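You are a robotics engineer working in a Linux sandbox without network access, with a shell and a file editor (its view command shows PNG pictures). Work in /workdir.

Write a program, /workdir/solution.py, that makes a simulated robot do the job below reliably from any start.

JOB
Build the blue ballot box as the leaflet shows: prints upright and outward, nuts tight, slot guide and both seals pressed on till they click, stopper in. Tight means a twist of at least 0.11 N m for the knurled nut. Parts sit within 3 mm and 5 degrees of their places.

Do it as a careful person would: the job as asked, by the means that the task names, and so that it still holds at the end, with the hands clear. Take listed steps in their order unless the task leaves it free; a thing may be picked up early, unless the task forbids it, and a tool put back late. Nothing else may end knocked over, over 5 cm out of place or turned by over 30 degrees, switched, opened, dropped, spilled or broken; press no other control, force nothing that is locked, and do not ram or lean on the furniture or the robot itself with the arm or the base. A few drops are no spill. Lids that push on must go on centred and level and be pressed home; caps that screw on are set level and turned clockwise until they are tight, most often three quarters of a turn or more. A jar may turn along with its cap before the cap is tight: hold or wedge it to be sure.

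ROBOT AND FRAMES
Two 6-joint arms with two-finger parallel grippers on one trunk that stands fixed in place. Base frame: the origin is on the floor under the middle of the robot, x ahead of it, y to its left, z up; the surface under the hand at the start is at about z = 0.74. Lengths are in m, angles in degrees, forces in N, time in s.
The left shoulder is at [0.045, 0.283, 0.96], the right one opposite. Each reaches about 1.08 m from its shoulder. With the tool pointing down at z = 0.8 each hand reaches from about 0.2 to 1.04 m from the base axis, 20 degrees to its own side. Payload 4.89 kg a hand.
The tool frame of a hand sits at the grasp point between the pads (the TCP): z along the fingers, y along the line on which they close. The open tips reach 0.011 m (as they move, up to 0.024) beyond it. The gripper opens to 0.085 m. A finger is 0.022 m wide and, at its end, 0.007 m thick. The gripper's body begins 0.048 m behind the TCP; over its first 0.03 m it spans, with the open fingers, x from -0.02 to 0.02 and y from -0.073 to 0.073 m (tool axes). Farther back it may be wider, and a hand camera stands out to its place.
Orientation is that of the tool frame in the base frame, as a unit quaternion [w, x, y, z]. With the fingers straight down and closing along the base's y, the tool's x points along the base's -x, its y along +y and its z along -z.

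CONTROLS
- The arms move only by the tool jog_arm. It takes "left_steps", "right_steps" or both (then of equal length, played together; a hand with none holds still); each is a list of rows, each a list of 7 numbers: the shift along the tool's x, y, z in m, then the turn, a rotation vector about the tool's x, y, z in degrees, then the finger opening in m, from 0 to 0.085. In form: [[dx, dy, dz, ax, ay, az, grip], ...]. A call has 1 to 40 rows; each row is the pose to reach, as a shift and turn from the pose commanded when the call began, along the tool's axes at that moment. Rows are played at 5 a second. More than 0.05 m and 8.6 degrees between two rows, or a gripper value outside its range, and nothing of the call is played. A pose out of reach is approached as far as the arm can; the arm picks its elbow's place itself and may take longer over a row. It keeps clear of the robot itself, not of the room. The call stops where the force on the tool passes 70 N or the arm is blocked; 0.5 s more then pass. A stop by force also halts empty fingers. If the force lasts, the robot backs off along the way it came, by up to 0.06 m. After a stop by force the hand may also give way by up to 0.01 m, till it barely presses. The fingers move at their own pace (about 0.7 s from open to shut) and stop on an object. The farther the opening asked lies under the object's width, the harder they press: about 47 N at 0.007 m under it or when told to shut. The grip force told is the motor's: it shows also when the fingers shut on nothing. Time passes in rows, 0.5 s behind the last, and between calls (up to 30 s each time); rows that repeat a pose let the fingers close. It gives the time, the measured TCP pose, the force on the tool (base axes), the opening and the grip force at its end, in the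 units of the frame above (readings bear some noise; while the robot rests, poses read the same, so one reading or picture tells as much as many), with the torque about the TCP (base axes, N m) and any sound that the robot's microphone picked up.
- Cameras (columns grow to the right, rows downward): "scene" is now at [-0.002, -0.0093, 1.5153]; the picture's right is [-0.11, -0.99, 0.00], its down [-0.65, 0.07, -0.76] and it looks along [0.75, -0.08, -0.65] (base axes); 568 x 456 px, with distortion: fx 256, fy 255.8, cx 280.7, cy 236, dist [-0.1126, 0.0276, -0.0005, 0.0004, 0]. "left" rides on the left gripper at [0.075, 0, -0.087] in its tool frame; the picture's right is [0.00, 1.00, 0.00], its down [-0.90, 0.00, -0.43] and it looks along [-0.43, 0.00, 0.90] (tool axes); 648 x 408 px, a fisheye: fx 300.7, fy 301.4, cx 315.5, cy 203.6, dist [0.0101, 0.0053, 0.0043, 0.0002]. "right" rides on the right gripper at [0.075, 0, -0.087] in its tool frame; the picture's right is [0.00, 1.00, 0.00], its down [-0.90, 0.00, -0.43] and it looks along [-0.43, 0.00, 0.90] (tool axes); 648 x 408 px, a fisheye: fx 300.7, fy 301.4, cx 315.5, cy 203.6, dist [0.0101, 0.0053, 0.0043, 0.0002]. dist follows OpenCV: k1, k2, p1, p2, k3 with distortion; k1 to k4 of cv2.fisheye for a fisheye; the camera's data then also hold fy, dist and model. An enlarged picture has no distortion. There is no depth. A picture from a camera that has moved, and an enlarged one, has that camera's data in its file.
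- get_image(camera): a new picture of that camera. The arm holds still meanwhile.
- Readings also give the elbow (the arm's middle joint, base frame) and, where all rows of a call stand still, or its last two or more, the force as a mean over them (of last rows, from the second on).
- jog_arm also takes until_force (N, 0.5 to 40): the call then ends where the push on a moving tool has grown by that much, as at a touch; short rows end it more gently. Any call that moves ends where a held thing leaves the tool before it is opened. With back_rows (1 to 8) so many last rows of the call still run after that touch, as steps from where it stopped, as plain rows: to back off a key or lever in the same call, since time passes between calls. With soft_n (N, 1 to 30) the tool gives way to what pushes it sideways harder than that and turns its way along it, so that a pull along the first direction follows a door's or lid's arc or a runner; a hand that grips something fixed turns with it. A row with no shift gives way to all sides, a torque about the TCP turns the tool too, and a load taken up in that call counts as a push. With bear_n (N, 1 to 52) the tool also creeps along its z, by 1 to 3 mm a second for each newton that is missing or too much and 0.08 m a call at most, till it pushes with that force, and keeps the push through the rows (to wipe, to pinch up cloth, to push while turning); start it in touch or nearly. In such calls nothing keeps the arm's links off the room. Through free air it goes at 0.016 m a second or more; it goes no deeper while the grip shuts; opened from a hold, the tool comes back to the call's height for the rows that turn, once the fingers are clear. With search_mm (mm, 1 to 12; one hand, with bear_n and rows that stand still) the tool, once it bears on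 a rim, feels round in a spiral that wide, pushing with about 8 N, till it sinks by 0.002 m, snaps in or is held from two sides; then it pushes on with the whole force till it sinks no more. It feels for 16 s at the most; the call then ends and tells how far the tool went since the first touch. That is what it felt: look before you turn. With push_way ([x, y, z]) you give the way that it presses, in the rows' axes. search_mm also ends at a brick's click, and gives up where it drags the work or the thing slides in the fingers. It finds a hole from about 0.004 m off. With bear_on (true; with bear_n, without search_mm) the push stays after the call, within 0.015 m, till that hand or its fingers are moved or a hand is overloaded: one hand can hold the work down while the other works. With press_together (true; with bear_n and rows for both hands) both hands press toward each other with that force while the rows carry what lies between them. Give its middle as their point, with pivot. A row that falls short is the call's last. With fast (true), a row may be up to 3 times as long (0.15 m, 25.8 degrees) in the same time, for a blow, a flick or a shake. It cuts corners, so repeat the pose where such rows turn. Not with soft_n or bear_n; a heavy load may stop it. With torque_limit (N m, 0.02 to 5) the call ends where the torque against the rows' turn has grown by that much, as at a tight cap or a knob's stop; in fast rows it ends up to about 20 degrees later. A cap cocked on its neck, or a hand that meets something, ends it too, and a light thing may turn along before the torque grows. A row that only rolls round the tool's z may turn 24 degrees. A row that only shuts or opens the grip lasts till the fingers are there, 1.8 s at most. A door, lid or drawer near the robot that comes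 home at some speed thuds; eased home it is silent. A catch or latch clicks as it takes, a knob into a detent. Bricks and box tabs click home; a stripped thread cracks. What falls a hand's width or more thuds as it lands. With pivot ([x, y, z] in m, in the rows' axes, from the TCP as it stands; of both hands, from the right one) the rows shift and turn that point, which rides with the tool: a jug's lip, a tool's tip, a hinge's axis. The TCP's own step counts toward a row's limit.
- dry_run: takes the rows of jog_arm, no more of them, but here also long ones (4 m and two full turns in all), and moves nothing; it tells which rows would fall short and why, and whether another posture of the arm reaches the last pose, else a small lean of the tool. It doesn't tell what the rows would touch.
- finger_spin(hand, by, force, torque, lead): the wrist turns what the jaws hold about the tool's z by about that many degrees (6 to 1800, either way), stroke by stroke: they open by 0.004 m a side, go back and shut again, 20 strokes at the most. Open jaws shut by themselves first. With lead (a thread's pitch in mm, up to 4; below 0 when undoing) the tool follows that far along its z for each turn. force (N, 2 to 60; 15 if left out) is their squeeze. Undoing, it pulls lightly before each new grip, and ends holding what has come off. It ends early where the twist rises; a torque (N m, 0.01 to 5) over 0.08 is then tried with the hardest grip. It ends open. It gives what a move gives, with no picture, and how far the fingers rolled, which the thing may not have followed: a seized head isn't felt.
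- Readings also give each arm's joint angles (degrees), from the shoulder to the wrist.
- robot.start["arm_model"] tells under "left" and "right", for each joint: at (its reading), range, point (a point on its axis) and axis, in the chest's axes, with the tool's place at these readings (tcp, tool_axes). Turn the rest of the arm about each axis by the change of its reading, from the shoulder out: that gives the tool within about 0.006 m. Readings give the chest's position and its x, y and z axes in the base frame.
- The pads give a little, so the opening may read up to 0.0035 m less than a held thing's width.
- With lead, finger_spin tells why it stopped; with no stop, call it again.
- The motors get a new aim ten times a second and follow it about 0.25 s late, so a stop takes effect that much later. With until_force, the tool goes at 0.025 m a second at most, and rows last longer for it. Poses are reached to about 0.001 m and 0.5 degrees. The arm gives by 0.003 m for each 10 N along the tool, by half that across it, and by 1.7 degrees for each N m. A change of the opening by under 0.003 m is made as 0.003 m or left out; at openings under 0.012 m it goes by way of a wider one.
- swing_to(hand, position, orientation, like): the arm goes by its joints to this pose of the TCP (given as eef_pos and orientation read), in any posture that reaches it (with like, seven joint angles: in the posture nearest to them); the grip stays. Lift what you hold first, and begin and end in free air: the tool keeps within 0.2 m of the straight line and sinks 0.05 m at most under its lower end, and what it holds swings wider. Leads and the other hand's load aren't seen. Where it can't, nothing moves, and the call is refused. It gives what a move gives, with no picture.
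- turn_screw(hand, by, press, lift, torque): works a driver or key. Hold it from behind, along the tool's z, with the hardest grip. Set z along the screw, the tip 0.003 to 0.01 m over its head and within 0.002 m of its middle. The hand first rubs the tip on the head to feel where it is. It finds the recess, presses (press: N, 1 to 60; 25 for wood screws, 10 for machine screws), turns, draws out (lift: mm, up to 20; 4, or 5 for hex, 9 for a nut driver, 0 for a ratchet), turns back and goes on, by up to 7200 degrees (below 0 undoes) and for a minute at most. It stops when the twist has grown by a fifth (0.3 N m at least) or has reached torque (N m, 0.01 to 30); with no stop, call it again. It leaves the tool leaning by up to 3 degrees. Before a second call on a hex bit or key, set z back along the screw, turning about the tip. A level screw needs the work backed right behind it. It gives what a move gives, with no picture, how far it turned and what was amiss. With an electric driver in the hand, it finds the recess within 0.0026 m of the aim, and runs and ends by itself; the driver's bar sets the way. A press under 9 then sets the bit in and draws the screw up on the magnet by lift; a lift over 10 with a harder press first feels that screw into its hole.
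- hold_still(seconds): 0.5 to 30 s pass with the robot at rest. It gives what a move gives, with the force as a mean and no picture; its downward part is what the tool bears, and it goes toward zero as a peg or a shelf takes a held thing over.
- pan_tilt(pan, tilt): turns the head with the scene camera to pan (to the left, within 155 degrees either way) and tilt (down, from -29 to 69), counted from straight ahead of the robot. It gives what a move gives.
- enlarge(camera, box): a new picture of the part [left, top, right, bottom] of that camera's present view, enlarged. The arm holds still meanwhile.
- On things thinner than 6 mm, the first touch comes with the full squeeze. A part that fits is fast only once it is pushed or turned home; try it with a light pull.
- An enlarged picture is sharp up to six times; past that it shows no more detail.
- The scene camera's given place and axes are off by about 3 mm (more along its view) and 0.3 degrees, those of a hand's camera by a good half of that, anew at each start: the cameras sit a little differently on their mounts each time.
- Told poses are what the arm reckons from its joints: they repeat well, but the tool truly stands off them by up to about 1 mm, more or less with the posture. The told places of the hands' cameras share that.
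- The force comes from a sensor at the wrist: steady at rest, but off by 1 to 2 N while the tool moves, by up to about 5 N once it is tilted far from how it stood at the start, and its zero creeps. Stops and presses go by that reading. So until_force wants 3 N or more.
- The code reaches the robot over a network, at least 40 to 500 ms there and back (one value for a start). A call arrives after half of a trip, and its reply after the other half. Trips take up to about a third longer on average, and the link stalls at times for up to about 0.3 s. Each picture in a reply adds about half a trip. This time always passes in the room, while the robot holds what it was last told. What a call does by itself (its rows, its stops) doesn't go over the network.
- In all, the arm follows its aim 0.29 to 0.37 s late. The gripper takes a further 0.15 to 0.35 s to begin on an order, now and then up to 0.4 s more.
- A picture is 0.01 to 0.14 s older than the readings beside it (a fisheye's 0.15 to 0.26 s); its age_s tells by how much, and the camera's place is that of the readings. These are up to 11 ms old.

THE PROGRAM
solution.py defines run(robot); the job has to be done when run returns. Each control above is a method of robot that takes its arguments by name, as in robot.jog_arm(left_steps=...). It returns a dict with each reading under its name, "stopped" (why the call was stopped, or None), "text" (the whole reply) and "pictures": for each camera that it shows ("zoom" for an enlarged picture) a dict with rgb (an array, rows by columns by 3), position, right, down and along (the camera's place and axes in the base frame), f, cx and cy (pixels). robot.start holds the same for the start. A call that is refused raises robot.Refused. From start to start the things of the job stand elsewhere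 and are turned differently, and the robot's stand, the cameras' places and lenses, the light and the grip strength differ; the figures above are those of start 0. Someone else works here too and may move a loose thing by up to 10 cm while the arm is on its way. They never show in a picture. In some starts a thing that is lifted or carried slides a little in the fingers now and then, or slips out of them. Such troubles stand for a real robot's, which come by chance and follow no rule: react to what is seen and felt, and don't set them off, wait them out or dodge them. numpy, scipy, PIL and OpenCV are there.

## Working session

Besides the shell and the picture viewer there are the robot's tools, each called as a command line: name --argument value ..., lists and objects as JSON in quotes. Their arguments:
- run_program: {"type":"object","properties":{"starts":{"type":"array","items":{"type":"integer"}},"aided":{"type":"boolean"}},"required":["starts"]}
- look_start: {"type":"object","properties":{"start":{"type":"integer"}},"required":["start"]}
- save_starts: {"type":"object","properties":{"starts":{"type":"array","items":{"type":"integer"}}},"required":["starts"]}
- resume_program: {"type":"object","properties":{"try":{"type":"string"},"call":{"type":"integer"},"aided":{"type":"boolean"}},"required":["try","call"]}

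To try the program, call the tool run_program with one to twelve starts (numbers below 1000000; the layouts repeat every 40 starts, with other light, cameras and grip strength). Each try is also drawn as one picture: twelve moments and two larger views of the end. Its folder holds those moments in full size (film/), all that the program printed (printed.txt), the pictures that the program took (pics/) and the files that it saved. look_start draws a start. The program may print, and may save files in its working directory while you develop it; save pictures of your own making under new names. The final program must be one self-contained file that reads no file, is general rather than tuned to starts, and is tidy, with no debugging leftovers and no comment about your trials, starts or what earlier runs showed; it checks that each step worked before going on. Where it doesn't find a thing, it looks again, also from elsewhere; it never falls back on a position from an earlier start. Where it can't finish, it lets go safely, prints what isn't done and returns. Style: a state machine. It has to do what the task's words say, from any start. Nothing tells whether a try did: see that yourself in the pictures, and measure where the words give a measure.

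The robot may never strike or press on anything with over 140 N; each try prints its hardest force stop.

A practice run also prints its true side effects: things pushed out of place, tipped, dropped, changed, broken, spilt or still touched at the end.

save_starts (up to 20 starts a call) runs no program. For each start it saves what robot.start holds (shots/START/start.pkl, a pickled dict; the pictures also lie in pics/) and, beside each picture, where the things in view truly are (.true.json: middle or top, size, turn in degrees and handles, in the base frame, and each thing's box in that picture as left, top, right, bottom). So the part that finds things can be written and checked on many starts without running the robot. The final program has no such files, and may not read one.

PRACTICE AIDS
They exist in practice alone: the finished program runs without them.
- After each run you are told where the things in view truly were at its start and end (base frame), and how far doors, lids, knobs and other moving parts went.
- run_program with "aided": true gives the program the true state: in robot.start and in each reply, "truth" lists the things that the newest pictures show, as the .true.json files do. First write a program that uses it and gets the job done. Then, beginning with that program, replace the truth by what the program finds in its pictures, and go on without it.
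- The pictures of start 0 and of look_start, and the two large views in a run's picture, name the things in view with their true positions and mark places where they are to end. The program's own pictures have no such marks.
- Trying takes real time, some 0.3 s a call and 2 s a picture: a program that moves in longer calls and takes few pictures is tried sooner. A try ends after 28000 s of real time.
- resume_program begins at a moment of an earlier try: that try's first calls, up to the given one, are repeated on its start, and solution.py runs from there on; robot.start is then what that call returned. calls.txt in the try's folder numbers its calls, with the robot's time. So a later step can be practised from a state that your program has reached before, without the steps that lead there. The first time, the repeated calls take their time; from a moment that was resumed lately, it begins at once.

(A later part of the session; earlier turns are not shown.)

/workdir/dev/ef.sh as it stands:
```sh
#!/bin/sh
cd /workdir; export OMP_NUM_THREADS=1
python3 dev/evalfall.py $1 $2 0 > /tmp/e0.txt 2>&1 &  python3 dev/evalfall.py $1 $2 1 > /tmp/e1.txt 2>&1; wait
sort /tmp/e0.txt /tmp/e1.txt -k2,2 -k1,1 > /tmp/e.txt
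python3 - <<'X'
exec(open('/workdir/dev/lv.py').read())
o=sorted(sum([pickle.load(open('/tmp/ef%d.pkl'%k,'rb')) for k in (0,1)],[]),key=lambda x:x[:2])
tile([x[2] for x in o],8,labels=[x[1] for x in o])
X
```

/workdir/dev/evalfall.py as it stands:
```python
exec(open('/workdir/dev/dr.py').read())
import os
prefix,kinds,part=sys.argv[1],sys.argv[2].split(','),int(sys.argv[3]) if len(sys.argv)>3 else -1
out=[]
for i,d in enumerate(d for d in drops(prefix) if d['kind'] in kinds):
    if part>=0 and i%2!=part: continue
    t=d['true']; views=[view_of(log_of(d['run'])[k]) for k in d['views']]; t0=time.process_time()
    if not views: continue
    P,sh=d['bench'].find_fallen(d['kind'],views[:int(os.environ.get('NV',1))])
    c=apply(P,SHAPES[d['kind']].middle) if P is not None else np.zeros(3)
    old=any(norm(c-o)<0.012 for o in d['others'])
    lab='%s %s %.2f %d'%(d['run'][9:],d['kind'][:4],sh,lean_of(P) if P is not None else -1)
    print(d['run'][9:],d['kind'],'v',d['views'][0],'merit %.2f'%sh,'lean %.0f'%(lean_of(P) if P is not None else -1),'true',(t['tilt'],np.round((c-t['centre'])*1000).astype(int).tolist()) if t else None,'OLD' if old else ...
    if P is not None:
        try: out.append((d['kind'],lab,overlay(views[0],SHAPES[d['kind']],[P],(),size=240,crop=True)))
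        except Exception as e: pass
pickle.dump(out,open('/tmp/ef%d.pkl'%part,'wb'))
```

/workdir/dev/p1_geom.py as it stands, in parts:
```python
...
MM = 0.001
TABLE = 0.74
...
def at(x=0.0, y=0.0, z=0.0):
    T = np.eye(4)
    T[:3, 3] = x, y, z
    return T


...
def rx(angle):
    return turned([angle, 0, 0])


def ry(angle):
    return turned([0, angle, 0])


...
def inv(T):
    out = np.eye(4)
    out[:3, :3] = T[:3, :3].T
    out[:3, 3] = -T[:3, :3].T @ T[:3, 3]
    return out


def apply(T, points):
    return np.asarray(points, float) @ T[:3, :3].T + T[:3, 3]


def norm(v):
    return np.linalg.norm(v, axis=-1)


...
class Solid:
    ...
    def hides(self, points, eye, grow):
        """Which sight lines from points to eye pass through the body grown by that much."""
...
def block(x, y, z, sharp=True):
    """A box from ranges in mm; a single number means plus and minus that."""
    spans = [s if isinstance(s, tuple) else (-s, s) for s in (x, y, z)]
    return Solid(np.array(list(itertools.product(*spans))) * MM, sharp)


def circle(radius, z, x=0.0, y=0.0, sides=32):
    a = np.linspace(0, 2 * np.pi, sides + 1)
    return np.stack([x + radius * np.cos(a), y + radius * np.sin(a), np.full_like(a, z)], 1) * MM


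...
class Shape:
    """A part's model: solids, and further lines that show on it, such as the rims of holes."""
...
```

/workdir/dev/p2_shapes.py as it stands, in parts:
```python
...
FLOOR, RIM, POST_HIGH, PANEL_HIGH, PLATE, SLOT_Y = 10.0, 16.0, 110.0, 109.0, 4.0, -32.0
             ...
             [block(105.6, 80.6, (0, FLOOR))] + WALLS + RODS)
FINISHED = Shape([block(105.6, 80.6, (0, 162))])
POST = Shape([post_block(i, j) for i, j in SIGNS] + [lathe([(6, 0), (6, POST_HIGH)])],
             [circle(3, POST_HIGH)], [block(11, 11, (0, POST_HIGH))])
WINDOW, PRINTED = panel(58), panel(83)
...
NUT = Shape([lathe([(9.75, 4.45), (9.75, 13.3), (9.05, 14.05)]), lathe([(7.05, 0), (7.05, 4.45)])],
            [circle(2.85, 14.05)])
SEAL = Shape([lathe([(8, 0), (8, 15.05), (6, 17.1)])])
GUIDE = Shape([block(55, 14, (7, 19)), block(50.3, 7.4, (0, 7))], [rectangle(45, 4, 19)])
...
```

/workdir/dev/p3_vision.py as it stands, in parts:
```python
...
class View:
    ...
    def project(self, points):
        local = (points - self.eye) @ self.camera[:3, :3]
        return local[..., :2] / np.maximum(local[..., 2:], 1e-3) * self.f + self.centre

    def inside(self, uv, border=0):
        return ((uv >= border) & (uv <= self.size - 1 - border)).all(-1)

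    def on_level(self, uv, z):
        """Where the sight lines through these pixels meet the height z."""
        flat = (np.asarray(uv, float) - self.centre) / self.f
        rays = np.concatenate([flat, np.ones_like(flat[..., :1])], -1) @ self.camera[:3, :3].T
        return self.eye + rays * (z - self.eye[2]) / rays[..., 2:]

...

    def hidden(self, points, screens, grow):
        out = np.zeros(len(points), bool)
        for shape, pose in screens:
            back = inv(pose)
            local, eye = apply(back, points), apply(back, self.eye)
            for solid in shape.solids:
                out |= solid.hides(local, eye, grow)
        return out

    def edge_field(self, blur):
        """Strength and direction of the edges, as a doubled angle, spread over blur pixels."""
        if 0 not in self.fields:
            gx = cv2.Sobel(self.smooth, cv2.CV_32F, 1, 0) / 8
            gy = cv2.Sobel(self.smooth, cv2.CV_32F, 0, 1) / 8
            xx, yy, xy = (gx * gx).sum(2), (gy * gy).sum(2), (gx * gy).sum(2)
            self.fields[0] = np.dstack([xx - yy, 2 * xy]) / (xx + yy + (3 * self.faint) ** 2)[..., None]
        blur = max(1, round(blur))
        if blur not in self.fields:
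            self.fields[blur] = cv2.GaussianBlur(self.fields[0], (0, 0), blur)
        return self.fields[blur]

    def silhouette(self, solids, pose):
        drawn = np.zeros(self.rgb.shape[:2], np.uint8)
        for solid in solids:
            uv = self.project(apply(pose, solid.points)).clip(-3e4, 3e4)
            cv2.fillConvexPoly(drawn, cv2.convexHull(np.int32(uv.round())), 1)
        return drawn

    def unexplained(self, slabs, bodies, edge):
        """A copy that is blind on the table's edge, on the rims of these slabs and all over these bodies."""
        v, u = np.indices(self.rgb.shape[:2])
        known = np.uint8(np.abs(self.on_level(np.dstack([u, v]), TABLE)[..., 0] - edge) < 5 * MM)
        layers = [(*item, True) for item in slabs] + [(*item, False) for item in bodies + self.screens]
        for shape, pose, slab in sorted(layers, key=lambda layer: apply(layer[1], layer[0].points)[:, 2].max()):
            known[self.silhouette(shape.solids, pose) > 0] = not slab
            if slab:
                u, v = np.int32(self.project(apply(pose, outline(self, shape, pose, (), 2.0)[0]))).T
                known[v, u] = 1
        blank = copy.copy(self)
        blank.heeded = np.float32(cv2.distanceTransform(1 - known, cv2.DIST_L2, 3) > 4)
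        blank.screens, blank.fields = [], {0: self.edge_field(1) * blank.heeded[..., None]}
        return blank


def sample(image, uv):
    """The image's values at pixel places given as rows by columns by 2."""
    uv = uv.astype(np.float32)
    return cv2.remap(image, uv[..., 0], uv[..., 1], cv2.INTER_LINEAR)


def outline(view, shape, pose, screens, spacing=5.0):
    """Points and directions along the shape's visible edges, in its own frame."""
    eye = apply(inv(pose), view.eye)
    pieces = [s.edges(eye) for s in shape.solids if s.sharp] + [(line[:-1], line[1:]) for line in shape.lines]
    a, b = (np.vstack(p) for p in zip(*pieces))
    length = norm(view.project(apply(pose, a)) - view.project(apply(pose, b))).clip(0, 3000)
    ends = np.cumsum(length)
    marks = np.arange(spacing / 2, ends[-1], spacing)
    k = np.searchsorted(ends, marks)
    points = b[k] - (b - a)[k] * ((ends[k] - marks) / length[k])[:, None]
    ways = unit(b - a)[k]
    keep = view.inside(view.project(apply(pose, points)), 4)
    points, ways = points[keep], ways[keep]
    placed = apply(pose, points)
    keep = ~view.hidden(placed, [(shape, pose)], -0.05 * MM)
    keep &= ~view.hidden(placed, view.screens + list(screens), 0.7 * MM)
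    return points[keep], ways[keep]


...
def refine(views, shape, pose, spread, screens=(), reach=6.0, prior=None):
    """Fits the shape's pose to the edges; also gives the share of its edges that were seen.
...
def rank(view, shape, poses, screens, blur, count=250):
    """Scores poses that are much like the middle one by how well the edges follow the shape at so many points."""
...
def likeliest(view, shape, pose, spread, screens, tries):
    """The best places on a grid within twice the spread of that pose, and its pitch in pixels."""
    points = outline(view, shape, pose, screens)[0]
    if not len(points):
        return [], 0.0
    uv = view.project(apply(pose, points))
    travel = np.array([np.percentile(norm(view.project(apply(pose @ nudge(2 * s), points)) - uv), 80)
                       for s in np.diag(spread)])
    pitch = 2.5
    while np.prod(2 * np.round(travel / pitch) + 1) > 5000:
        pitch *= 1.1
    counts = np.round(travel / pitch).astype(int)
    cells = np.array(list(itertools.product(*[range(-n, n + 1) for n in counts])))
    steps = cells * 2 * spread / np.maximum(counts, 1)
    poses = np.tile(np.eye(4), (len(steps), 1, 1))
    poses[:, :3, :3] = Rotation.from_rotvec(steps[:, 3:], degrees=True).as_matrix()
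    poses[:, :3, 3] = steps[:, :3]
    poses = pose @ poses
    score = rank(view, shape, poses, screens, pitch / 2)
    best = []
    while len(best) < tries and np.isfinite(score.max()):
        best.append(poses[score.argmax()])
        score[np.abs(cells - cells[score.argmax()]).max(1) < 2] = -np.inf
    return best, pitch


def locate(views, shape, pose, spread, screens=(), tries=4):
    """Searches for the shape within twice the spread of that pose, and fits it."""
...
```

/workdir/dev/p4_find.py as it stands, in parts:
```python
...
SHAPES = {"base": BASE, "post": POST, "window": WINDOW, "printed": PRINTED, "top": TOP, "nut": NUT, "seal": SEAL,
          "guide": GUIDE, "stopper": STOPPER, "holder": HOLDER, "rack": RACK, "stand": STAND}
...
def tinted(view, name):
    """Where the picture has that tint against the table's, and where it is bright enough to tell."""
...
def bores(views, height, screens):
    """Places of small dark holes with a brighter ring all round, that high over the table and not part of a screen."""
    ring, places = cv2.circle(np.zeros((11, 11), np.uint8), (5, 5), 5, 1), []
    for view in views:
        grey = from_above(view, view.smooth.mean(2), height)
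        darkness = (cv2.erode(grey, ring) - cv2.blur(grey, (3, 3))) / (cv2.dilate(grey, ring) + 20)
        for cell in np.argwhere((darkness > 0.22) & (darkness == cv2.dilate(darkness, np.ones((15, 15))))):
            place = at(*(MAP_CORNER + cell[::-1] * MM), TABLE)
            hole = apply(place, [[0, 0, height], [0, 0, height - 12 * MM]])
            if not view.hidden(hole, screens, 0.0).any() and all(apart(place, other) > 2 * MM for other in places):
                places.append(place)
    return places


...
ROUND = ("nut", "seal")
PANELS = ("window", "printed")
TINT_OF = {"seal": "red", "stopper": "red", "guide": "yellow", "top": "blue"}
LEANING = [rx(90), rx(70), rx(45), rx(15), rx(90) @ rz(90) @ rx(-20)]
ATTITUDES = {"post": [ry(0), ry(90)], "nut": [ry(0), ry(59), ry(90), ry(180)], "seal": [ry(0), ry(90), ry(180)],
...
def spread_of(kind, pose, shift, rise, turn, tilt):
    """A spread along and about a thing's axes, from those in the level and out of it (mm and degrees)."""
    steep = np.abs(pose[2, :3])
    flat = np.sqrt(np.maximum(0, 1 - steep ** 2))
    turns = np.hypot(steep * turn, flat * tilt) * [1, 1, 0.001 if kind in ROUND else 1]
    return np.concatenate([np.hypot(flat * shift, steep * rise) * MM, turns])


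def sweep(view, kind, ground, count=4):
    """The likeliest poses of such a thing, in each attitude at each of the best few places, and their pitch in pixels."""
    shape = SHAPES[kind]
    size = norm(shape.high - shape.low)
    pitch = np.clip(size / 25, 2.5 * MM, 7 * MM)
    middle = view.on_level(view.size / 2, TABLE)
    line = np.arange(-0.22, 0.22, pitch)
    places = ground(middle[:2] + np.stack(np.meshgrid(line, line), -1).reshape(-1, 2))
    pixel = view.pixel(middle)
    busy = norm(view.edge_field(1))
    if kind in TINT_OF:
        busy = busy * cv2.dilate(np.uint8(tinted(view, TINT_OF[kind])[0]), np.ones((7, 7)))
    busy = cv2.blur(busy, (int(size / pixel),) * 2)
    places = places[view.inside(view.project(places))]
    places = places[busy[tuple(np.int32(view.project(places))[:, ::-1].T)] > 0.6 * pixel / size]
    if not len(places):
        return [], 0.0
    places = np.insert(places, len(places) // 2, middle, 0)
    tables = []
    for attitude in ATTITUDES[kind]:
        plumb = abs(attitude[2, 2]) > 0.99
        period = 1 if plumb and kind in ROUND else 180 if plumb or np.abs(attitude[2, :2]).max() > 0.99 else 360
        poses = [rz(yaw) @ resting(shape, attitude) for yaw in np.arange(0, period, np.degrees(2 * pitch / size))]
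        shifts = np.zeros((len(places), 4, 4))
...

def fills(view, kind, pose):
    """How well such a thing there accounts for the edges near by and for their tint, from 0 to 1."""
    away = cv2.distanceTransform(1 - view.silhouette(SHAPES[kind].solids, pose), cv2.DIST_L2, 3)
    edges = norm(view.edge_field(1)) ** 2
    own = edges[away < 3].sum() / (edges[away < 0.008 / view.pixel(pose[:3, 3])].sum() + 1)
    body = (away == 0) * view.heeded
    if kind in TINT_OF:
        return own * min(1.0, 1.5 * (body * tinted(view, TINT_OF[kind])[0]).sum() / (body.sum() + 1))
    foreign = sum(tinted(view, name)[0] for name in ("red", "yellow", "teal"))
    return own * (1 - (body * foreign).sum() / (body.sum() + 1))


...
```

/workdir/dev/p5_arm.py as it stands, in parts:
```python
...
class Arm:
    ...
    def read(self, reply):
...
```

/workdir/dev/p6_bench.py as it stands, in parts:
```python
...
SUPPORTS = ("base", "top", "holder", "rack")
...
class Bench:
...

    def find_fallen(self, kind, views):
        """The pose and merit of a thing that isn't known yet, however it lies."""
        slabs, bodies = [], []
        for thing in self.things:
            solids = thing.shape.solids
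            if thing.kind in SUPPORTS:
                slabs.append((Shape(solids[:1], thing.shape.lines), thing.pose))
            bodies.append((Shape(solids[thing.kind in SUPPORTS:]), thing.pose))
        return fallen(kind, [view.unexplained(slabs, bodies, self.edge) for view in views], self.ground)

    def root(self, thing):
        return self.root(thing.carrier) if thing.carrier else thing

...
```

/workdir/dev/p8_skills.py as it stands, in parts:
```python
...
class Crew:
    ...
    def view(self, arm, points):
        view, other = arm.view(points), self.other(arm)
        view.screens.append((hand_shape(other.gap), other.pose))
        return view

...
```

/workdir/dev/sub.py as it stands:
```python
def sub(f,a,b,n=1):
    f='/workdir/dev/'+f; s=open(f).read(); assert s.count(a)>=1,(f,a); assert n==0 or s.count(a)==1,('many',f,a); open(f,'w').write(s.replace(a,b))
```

View /tmp/m.png

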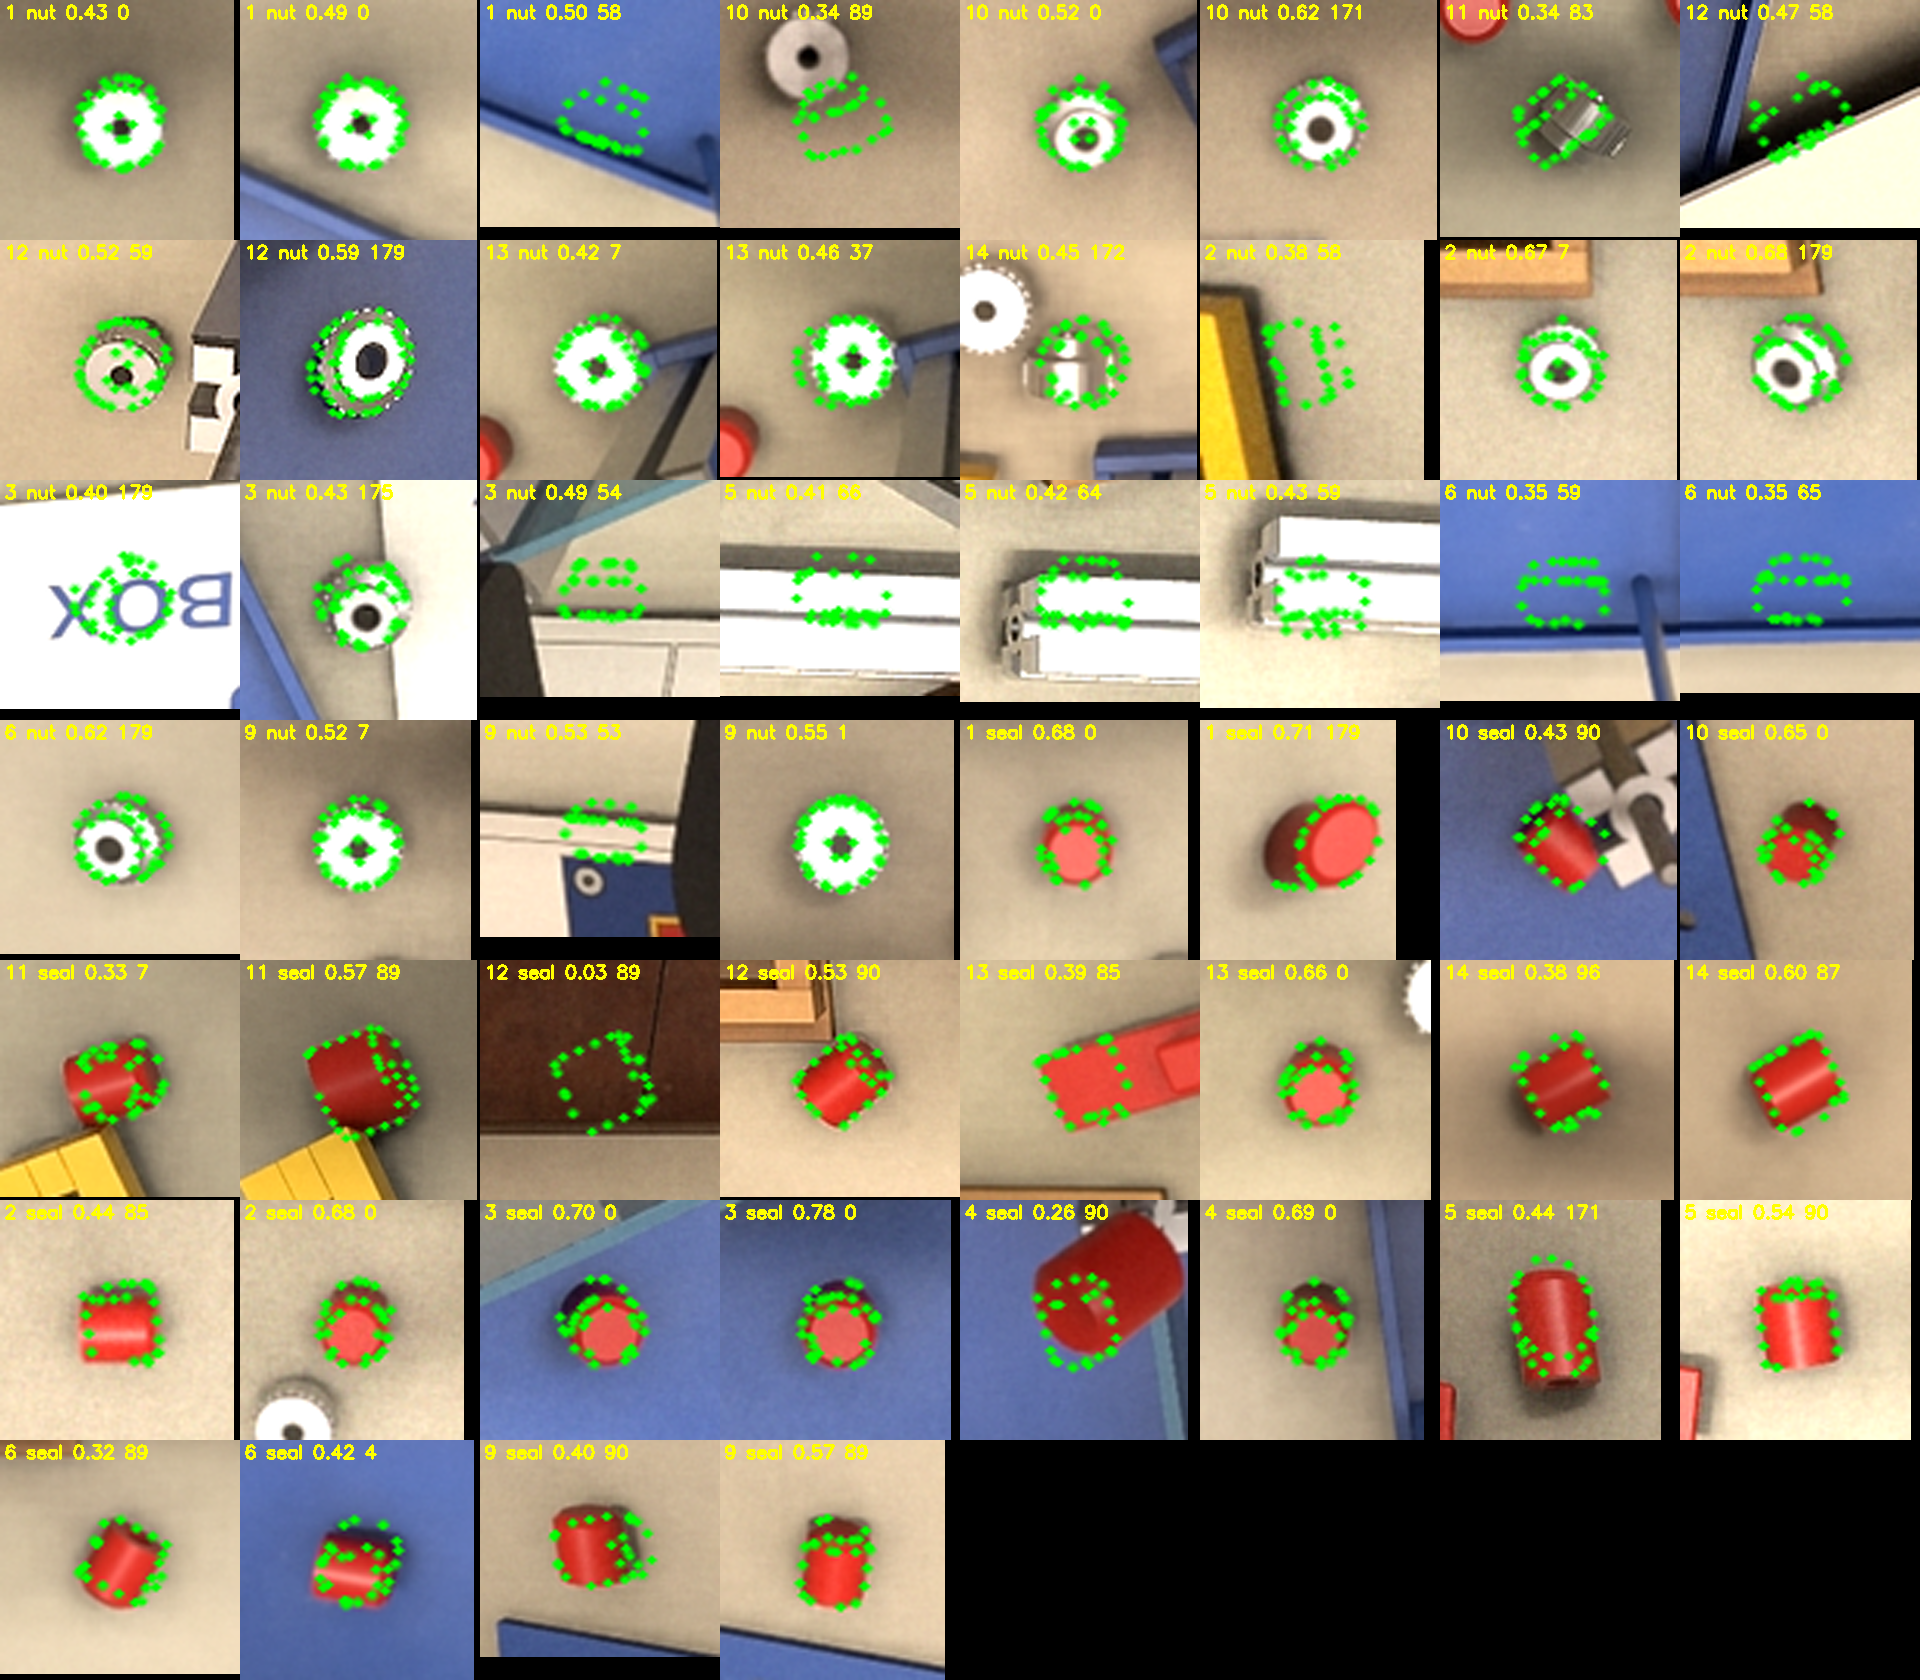

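```bash
cd /workdir; for d in runs/022* runs/023* runs/024* runs/025*; do grep -H -B7 "TROUBLE.*left the fingers" $d/trace.txt | grep -v "see v" | awk -v d=$(basename $d) '{sub(/^[^ ]*trace.txt[-:]/,""); print}' | grep -E "take|TROUBLE|DROPPED|heard" | cut -c1-170 | awk -v d=$(basename $d) '{a[NR]=$0} /TROUBLE/{ if (a[NR-1] !~ /DROPPED/ && a[NR-2] !~ /DROPPED/ && a[NR-3] !~ /DROPPED/) {print d; print a[NR-2]; print a[NR-1]; print $0}}'; done 2>/dev/null | head -90
```

```text
023_start40
  99  240.9   take -> gap 0.0220
 101  244.7      ! right heard: thud; row 4 (right hand): the held thing left the tool [ 0.5  0.6 -0.3] z 1.0189 gap 0.0
 101  244.7 TROUBLE the post has left the fingers | check_load < arrive < travel < go < align < fit < fit_next < step
023_start44
 504 1200.3   take right stopper at 0.8049 -0.4281 0.7400 yaw 114.22 lean 0.00 tilt 0
 509 1213.5   take -> gap 0.0120
 511 1216.9 TROUBLE the stopper has left the fingers | check_load < arrive < travel < go < align < fit < fit_next < step
023_start48
 147  330.9   take left printed at 0.8810 0.0779 0.7480 yaw -91.45 lean 0.00 tilt 40
 151  340.0   take -> gap 0.0033
 152  341.8 TROUBLE the printed has left the fingers | check_load < arrive < shift < pick < pass_panel < fit < fit_next < step
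023_start55
  81  197.5   take right post at 0.6526 0.2077 0.7500 yaw 5.42 lean 0.05 tilt 0
  85  210.6   take -> gap 0.0221
  86  212.3 TROUBLE the post has left the fingers | check_load < arrive < shift < pick < fit < fit_next < step
023_start66
 186  469.8   take left window at 0.9021 0.1401 0.7480 yaw -80.44 lean 0.00 tilt 40
 190  480.8   take -> gap 0.0029
 191  482.5 TROUBLE the window has left the fingers | check_load < arrive < shift < pick < pass_panel < fit < fit_next < step
023_start69
  94  231.0   take right post at 0.6469 0.2206 0.7500 yaw 17.63 lean 0.00 tilt 0
  98  243.0   take -> gap 0.0221
 106  263.7 TROUBLE the post has left the fingers | check_load < sink < insert < fit < fit_next < step
024_start81
 199  508.2   take left printed at 0.9534 0.0580 0.7480 yaw -90.68 lean 0.00 tilt 40
 203  519.5   take -> gap 0.0027
 204  521.4 TROUBLE the printed has left the fingers | check_load < arrive < shift < pick < pass_panel < fetch < fit < fit_next < step
024_start83
 108  267.2   take left window at 0.8267 0.1745 0.7480 yaw -83.76 lean 0.00 tilt 40
 112  280.0   take -> gap 0.0032
 113  281.9 TROUBLE the window has left the fingers | check_load < arrive < shift < pick < pass_panel < fetch < fit < fit_next < step
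024_start92
  60  156.2   take -> gap 0.0221
  62  162.5      ! right heard: thud; row 17 (right hand): the held thing left the tool [0.4 0.4 0.2] z 1.0209 gap 0.0
  62  162.5 TROUBLE the post has left the fingers | check_load < arrive < travel < go < align < fit < fit_next < step
024_start93
 456 1243.3   take -> gap 0.0160
 458 1248.4      ! right heard: thud; row 12 (right hand): the held thing left the tool [ 0.8 -0.8  0.2] z 0.9534 gap 0.0
 458 1248.4 TROUBLE the seal has left the fingers | check_load < arrive < travel < go < align < fit < fit_next < step
024_start96
 217  526.9   take right top at 0.9905 -0.4762 0.7400 yaw 112.87 lean 0.00 tilt 10
 221  538.5   take -> gap 0.0088
 223  542.4 TROUBLE the top has left the fingers | check_load < arrive < travel < go < align < fit < fit_next < step
024_start96
 231  559.5   take right top at 0.9668 -0.4830 0.7400 yaw 112.02 lean 0.00 tilt 0
 235  572.3   take -> gap 0.0088
 236  574.4 TROUBLE the top has left the fingers | check_load < arrive < shift < pick < fetch < fit < fit_next < step
024_start98
 156  377.1   take left window at 0.8490 0.1351 0.7480 yaw -86.48 lean 0.00 tilt 40
 160  387.7   take -> gap 0.0029
 163  394.0 TROUBLE the window has left the fingers | check_load < arrive < travel < go < pass_panel < fetch < fit < fit_next < step
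```

```bash
cd /workdir; export OMP_NUM_THREADS=1; python3 - <<'E'
exec(open('/workdir/dev/sub.py').read())
def between(f,a,b,new):
    p='/workdir/dev/'+f; s=open(p).read(); i=s.index(a); j=s.index(b,i) if b else len(s); open(p,'w').write(s[:i]+new+s[j:])
open('/workdir/dev/sub.py','a').write('''
def between(f,a,b,new):
    p='/workdir/dev/'+f; s=open(p).read(); i=s.index(a); j=s.index(b,i) if b else len(s); open(p,'w').write(s[:i]+new+s[j:])
''')
# ---- shapes
sub('p2_shapes.py',"FINISHED = Shape([block(105.6, 80.6, (0, 162))])","FINISHED = Shape([block(111, 86, (0, 162))])")
sub('p2_shapes.py',"[circle(3, POST_HIGH)], [block(11","[circle(3, 0), circle(3, POST_HIGH)], [block(11")
sub('p2_shapes.py',"            [circle(2.85, 14.05)])","            [circle(3.2, 0), circle(2.85, 14.05)])")
sub('p2_shapes.py',"(6, 17.1)])])","(6, 17.1)])], [circle(2.9, 0)])")
# ---- vision
between('p3_vision.py',"    def hidden(self","    def edge_field","")
sub('p3_vision.py',"def sample(image",'''def hidden(points, eye, screens, grow=0.0):
    """Which points are hidden from the eye by these pairs of shape and pose."""
    out = np.zeros(len(points), bool)
    for shape, pose in screens:
        local = apply(inv(pose), points), apply(inv(pose), eye)
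        for solid in shape.solids:
            out |= solid.hides(*local, grow)
    return out


def sample(image''')
sub('p3_vision.py',"~view.hidden(placed, [(shape, pose)]","~hidden(placed, view.eye, [(shape, pose)]")
sub('p3_vision.py',"~view.hidden(placed, view.screens","~hidden(placed, view.eye, view.screens")
sub('p4_find.py',"view.hidden(hole, screens, 0.0)","hidden(hole, view.eye, screens)")
between('p3_vision.py',"    def unexplained(self","def hidden(",'''    def unexplained(self, slabs, bodies, edge):
        """Where the picture shows neither the table's edge, nor the rims of these slabs, nor these bodies."""
        v, u = np.indices(self.rgb.shape[:2])
        known = np.uint8(np.abs(self.on_level(np.dstack([u, v]), TABLE)[..., 0] - edge) < 4 * MM)
        layers = [(*item, True) for item in slabs] + [(*item, False) for item in bodies + self.screens]
        for shape, pose, slab in sorted(layers, key=lambda layer: apply(layer[1], layer[0].points)[:, 2].max()):
            known[self.silhouette(shape.solids, pose) > 0] = not slab
            if slab:
                u, v = np.int32(self.project(apply(pose, outline(self, shape, pose, (), 2.0)[0]))).T
                known[v, u] = 1
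        return cv2.distanceTransform(1 - known, cv2.DIST_L2, 3) > 5

    def only(self, heeded):
        """A copy that is blind to edges outside this mask."""
        blank = copy.copy(self)
        blank.heeded = np.float32(heeded)
        blank.screens, blank.fields = [], {0: self.edge_field(1) * blank.heeded[..., None]}
        return blank


''')
# ---- finder
sub('p4_find.py','TINT_OF = {"seal": "red", "stopper": "red", "guide": "yellow", "top": "blue"}','TINT_OF = {"seal": "red", "stopper": "red", "guide": "yellow"}')
between('p4_find.py',"    busy = norm(view.edge_field(1))","    if not len(places):",'''    window = (int(size / pixel),) * 2
    bends = cv2.blur(norm(view.edge_field(1)), window) - norm(cv2.blur(view.edge_field(1), window))
    places = places[view.inside(view.project(places))]
    places = places[bends[tuple(np.int32(view.project(places))[:, ::-1].T)] > 0.7 * pixel / size]
''')
between('p4_find.py',"def fills(",None,'''def evidence(view, kind, pose):
    """How well the edges bear out such a thing there, weighed by the share of the edges near by that it accounts for."""
    shape, pixel = SHAPES[kind], view.pixel(pose[:3, 3])
    length = 5 * len(outline(view, shape, pose, ())[0]) * pixel / norm(shape.high - shape.low)
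    away = cv2.distanceTransform(1 - view.silhouette(shape.solids, pose), cv2.DIST_L2, 3)
    edges = norm(view.edge_field(1)) ** 2
    own = edges[away < 2 + MM / pixel].sum() / (edges[away < 8 * MM / pixel].sum() + 1)
    return own ** 2 * length * (rank(view, shape, pose[None], (), 0.35 * MM / pixel)[0] - 0.15)


def fallen(kind, views, ground, hints):
    """The pose of such a thing, however it lies, and the evidence for it; hints are poses to try besides."""
    shape = SHAPES[kind]

    def fit(pose, reach):
        snug, loose = spread_of(kind, pose, 3, 0.4, 8, 0.15), spread_of(kind, pose, 4, 12, 8, 10)
        seated = refine(views, shape, pose, snug, (), reach)[0]
        propped = refine(views, shape, refine(views[:1], shape, pose, loose, (), 1.5 * reach)[0], loose, (), reach, pose)[0]
        return max(((T, weight * np.mean([evidence(view, kind, T) for view in views]))
                    for T, weight in ((seated, 1.0), (propped, 0.88))), key=lambda fit: fit[1])

    guesses, pitch = sweep(views[0], kind, ground, 4 if len(views) == 1 else 1)
    guesses += [locate(views, shape, T, spread_of(kind, T, 2, 1.5, 10, 1), (), 2)[0] for T in hints]
    best = max((fit(pose, 1.2 * pitch) for pose in guesses), key=lambda fit: fit[1], default=None)
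    if best is None:
        return None, 0.0
    twins = [best[0] @ at(*shape.middle) @ turn @ at(*-shape.middle) for turn in TWINS[:3 + 2 * (kind in ROUND)]]
    return max([best] + [fit(pose, 0.6 * pitch) for pose in twins], key=lambda fit: fit[1])
''')
sub('p4_find.py','LEANING = [','TWINS = [rx(0), rx(180), ry(180)]\nLEANING = [')
sub('p4_find.py','for turn in TWINS[:3 + 2 * (kind in ROUND)]]','for turn in (rx(0), rx(180), ry(180))]')
sub('p4_find.py','TWINS = [rx(0), rx(180), ry(180)]\n','')
sub('p4_find.py','def sweep(view, kind, ground, count=4):','def sweep(view, kind, ground, count):')
sub('p4_find.py',"        return [], 0.0\n    places = np.insert","        return [], pitch / pixel\n    places = np.insert")
between('p6_bench.py',"    def find_fallen(","    def root(",'''    def find_fallen(self, kind, views, hints=(), mirages=()):
        """The pose of a thing that isn't known yet and the evidence for it; mirages are poses that have proved wrong."""
        slabs, bodies, tint = [], [(SHAPES[kind], pose) for pose in mirages], TINT_OF.get(kind)
        for thing in self.things:
            solids = thing.shape.solids
            if thing.kind in SUPPORTS and not tint:
                slabs.append((Shape(solids[:1], thing.shape.lines), thing.pose))
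            if not tint or TINT_OF.get(thing.kind) == tint:
                bodies.append((Shape(solids[thing.kind in SUPPORTS:]), thing.pose))
        masks = [view.unexplained(slabs, bodies, 0.0 if tint else self.edge) for view in views]
        if tint:
            masks = [mask & (cv2.blur(np.float32(tinted(view, tint)[0]), (9, 9)) > 0.1) for view, mask in zip(views, masks)]
        return fallen(kind, [view.only(mask) for view, mask in zip(views, masks)], self.ground, hints)

''')
E
python3 - <<'E'
s=open('/workdir/dev/evalfall.py').read()
s=s.replace("P,sh=d['bench'].find_fallen(d['kind'],views[:int(os.environ.get('NV',1))])","P,sh=d['bench'].find_fallen(d['kind'],views[:int(os.environ.get('NV',1))])")
s=s.replace("size=240","size=170")
open('/workdir/dev/evalfall.py','w').write(s)
s=open('/workdir/dev/ef.sh').read().replace("o],8,","o],10,")
open('/workdir/dev/ef.sh','w').write(s)
E
dev/ef.sh 025 nut,seal,post,guide,stopper; grep -c . /tmp/e.txt; grep -v nut /tmp/e.txt | grep -v seal | head -30
```

```text
81
1 guide v 49 merit 3.15 lean 0 true (0, [-1, 0, 0])  cpu 4
10 guide v 64 merit 0.00 lean 90 true None  cpu 2
11 guide v 64 merit 3.98 lean 0 true (0, [1, 0, 0])  cpu 4
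12 guide v 65 merit 3.44 lean 0 true (16, [0, -3, -9])  cpu 4
13 guide v 67 merit 3.79 lean 0 true (0, [-1, -1, 0])  cpu 4
2 guide v 72 merit 3.77 lean 0 true (0, [0, 0, 0])  cpu 4
3 guide v 73 merit 3.82 lean 0 true (0, [1, 0, 0])  cpu 4
4 guide v 68 merit 2.90 lean 92 true (90, [2, 0, -5])  cpu 4
5 guide v 45 merit 3.56 lean 0 true (0, [-1, 0, 0])  cpu 4
6 guide v 55 merit 3.42 lean 90 true (89, [0, 0, -3])  cpu 4
9 guide v 72 merit 3.36 lean 47 true (45, [1, -1, -2])  cpu 4
1 post v 17 merit 0.33 lean 84 true (0, [-49, 118, -49])  cpu 5
1 post v 21 merit 0.92 lean 0 true (0, [8, -56, -1]) OLD cpu 5
1 post v 25 merit 2.00 lean 90 true (96, [0, -1, -6])  cpu 5
5 post v 13 merit 3.02 lean 90 true (90, [-5, -6, -4])  cpu 5
5 post v 17 merit 3.03 lean 90 true (0, [76, -26, -54]) OLD cpu 5
5 post v 21 merit 2.27 lean 90 true (0, [65, 30, -54]) OLD cpu 4
6 post v 23 merit 0.45 lean 96 true (0, [-16, 40, -37])  cpu 5
6 post v 27 merit 1.13 lean 94 true (0, [128, 193, -57])  cpu 5
6 post v 31 merit 0.74 lean 90 true (0, [68, 160, -54])  cpu 5
1 stopper v 53 merit 2.17 lean 0 true (0, [-1, 0, 0])  cpu 5
11 stopper v 68 merit 2.50 lean 61 true (55, [1, 0, -2])  cpu 4
12 stopper v 69 merit 2.21 lean 180 true (0, [-1, -2, 0])  cpu 5
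14 stopper v 94 merit 3.78 lean 180 true (178, [1, -1, -1])  cpu 4
2 stopper v 76 merit 2.08 lean 0 true (0, [0, 0, 0])  cpu 6
4 stopper v 72 merit 2.32 lean 180 true (0, [-1, 0, 0])  cpu 5
5 stopper v 49 merit 3.05 lean 102 true (90, [0, 0, 0])  cpu 4
6 stopper v 59 merit 2.57 lean 61 true (57, [-2, 0, -1])  cpu 4
9 stopper v 76 merit 2.46 lean 90 true (102, [-1, -1, -4])  cpu 5
```

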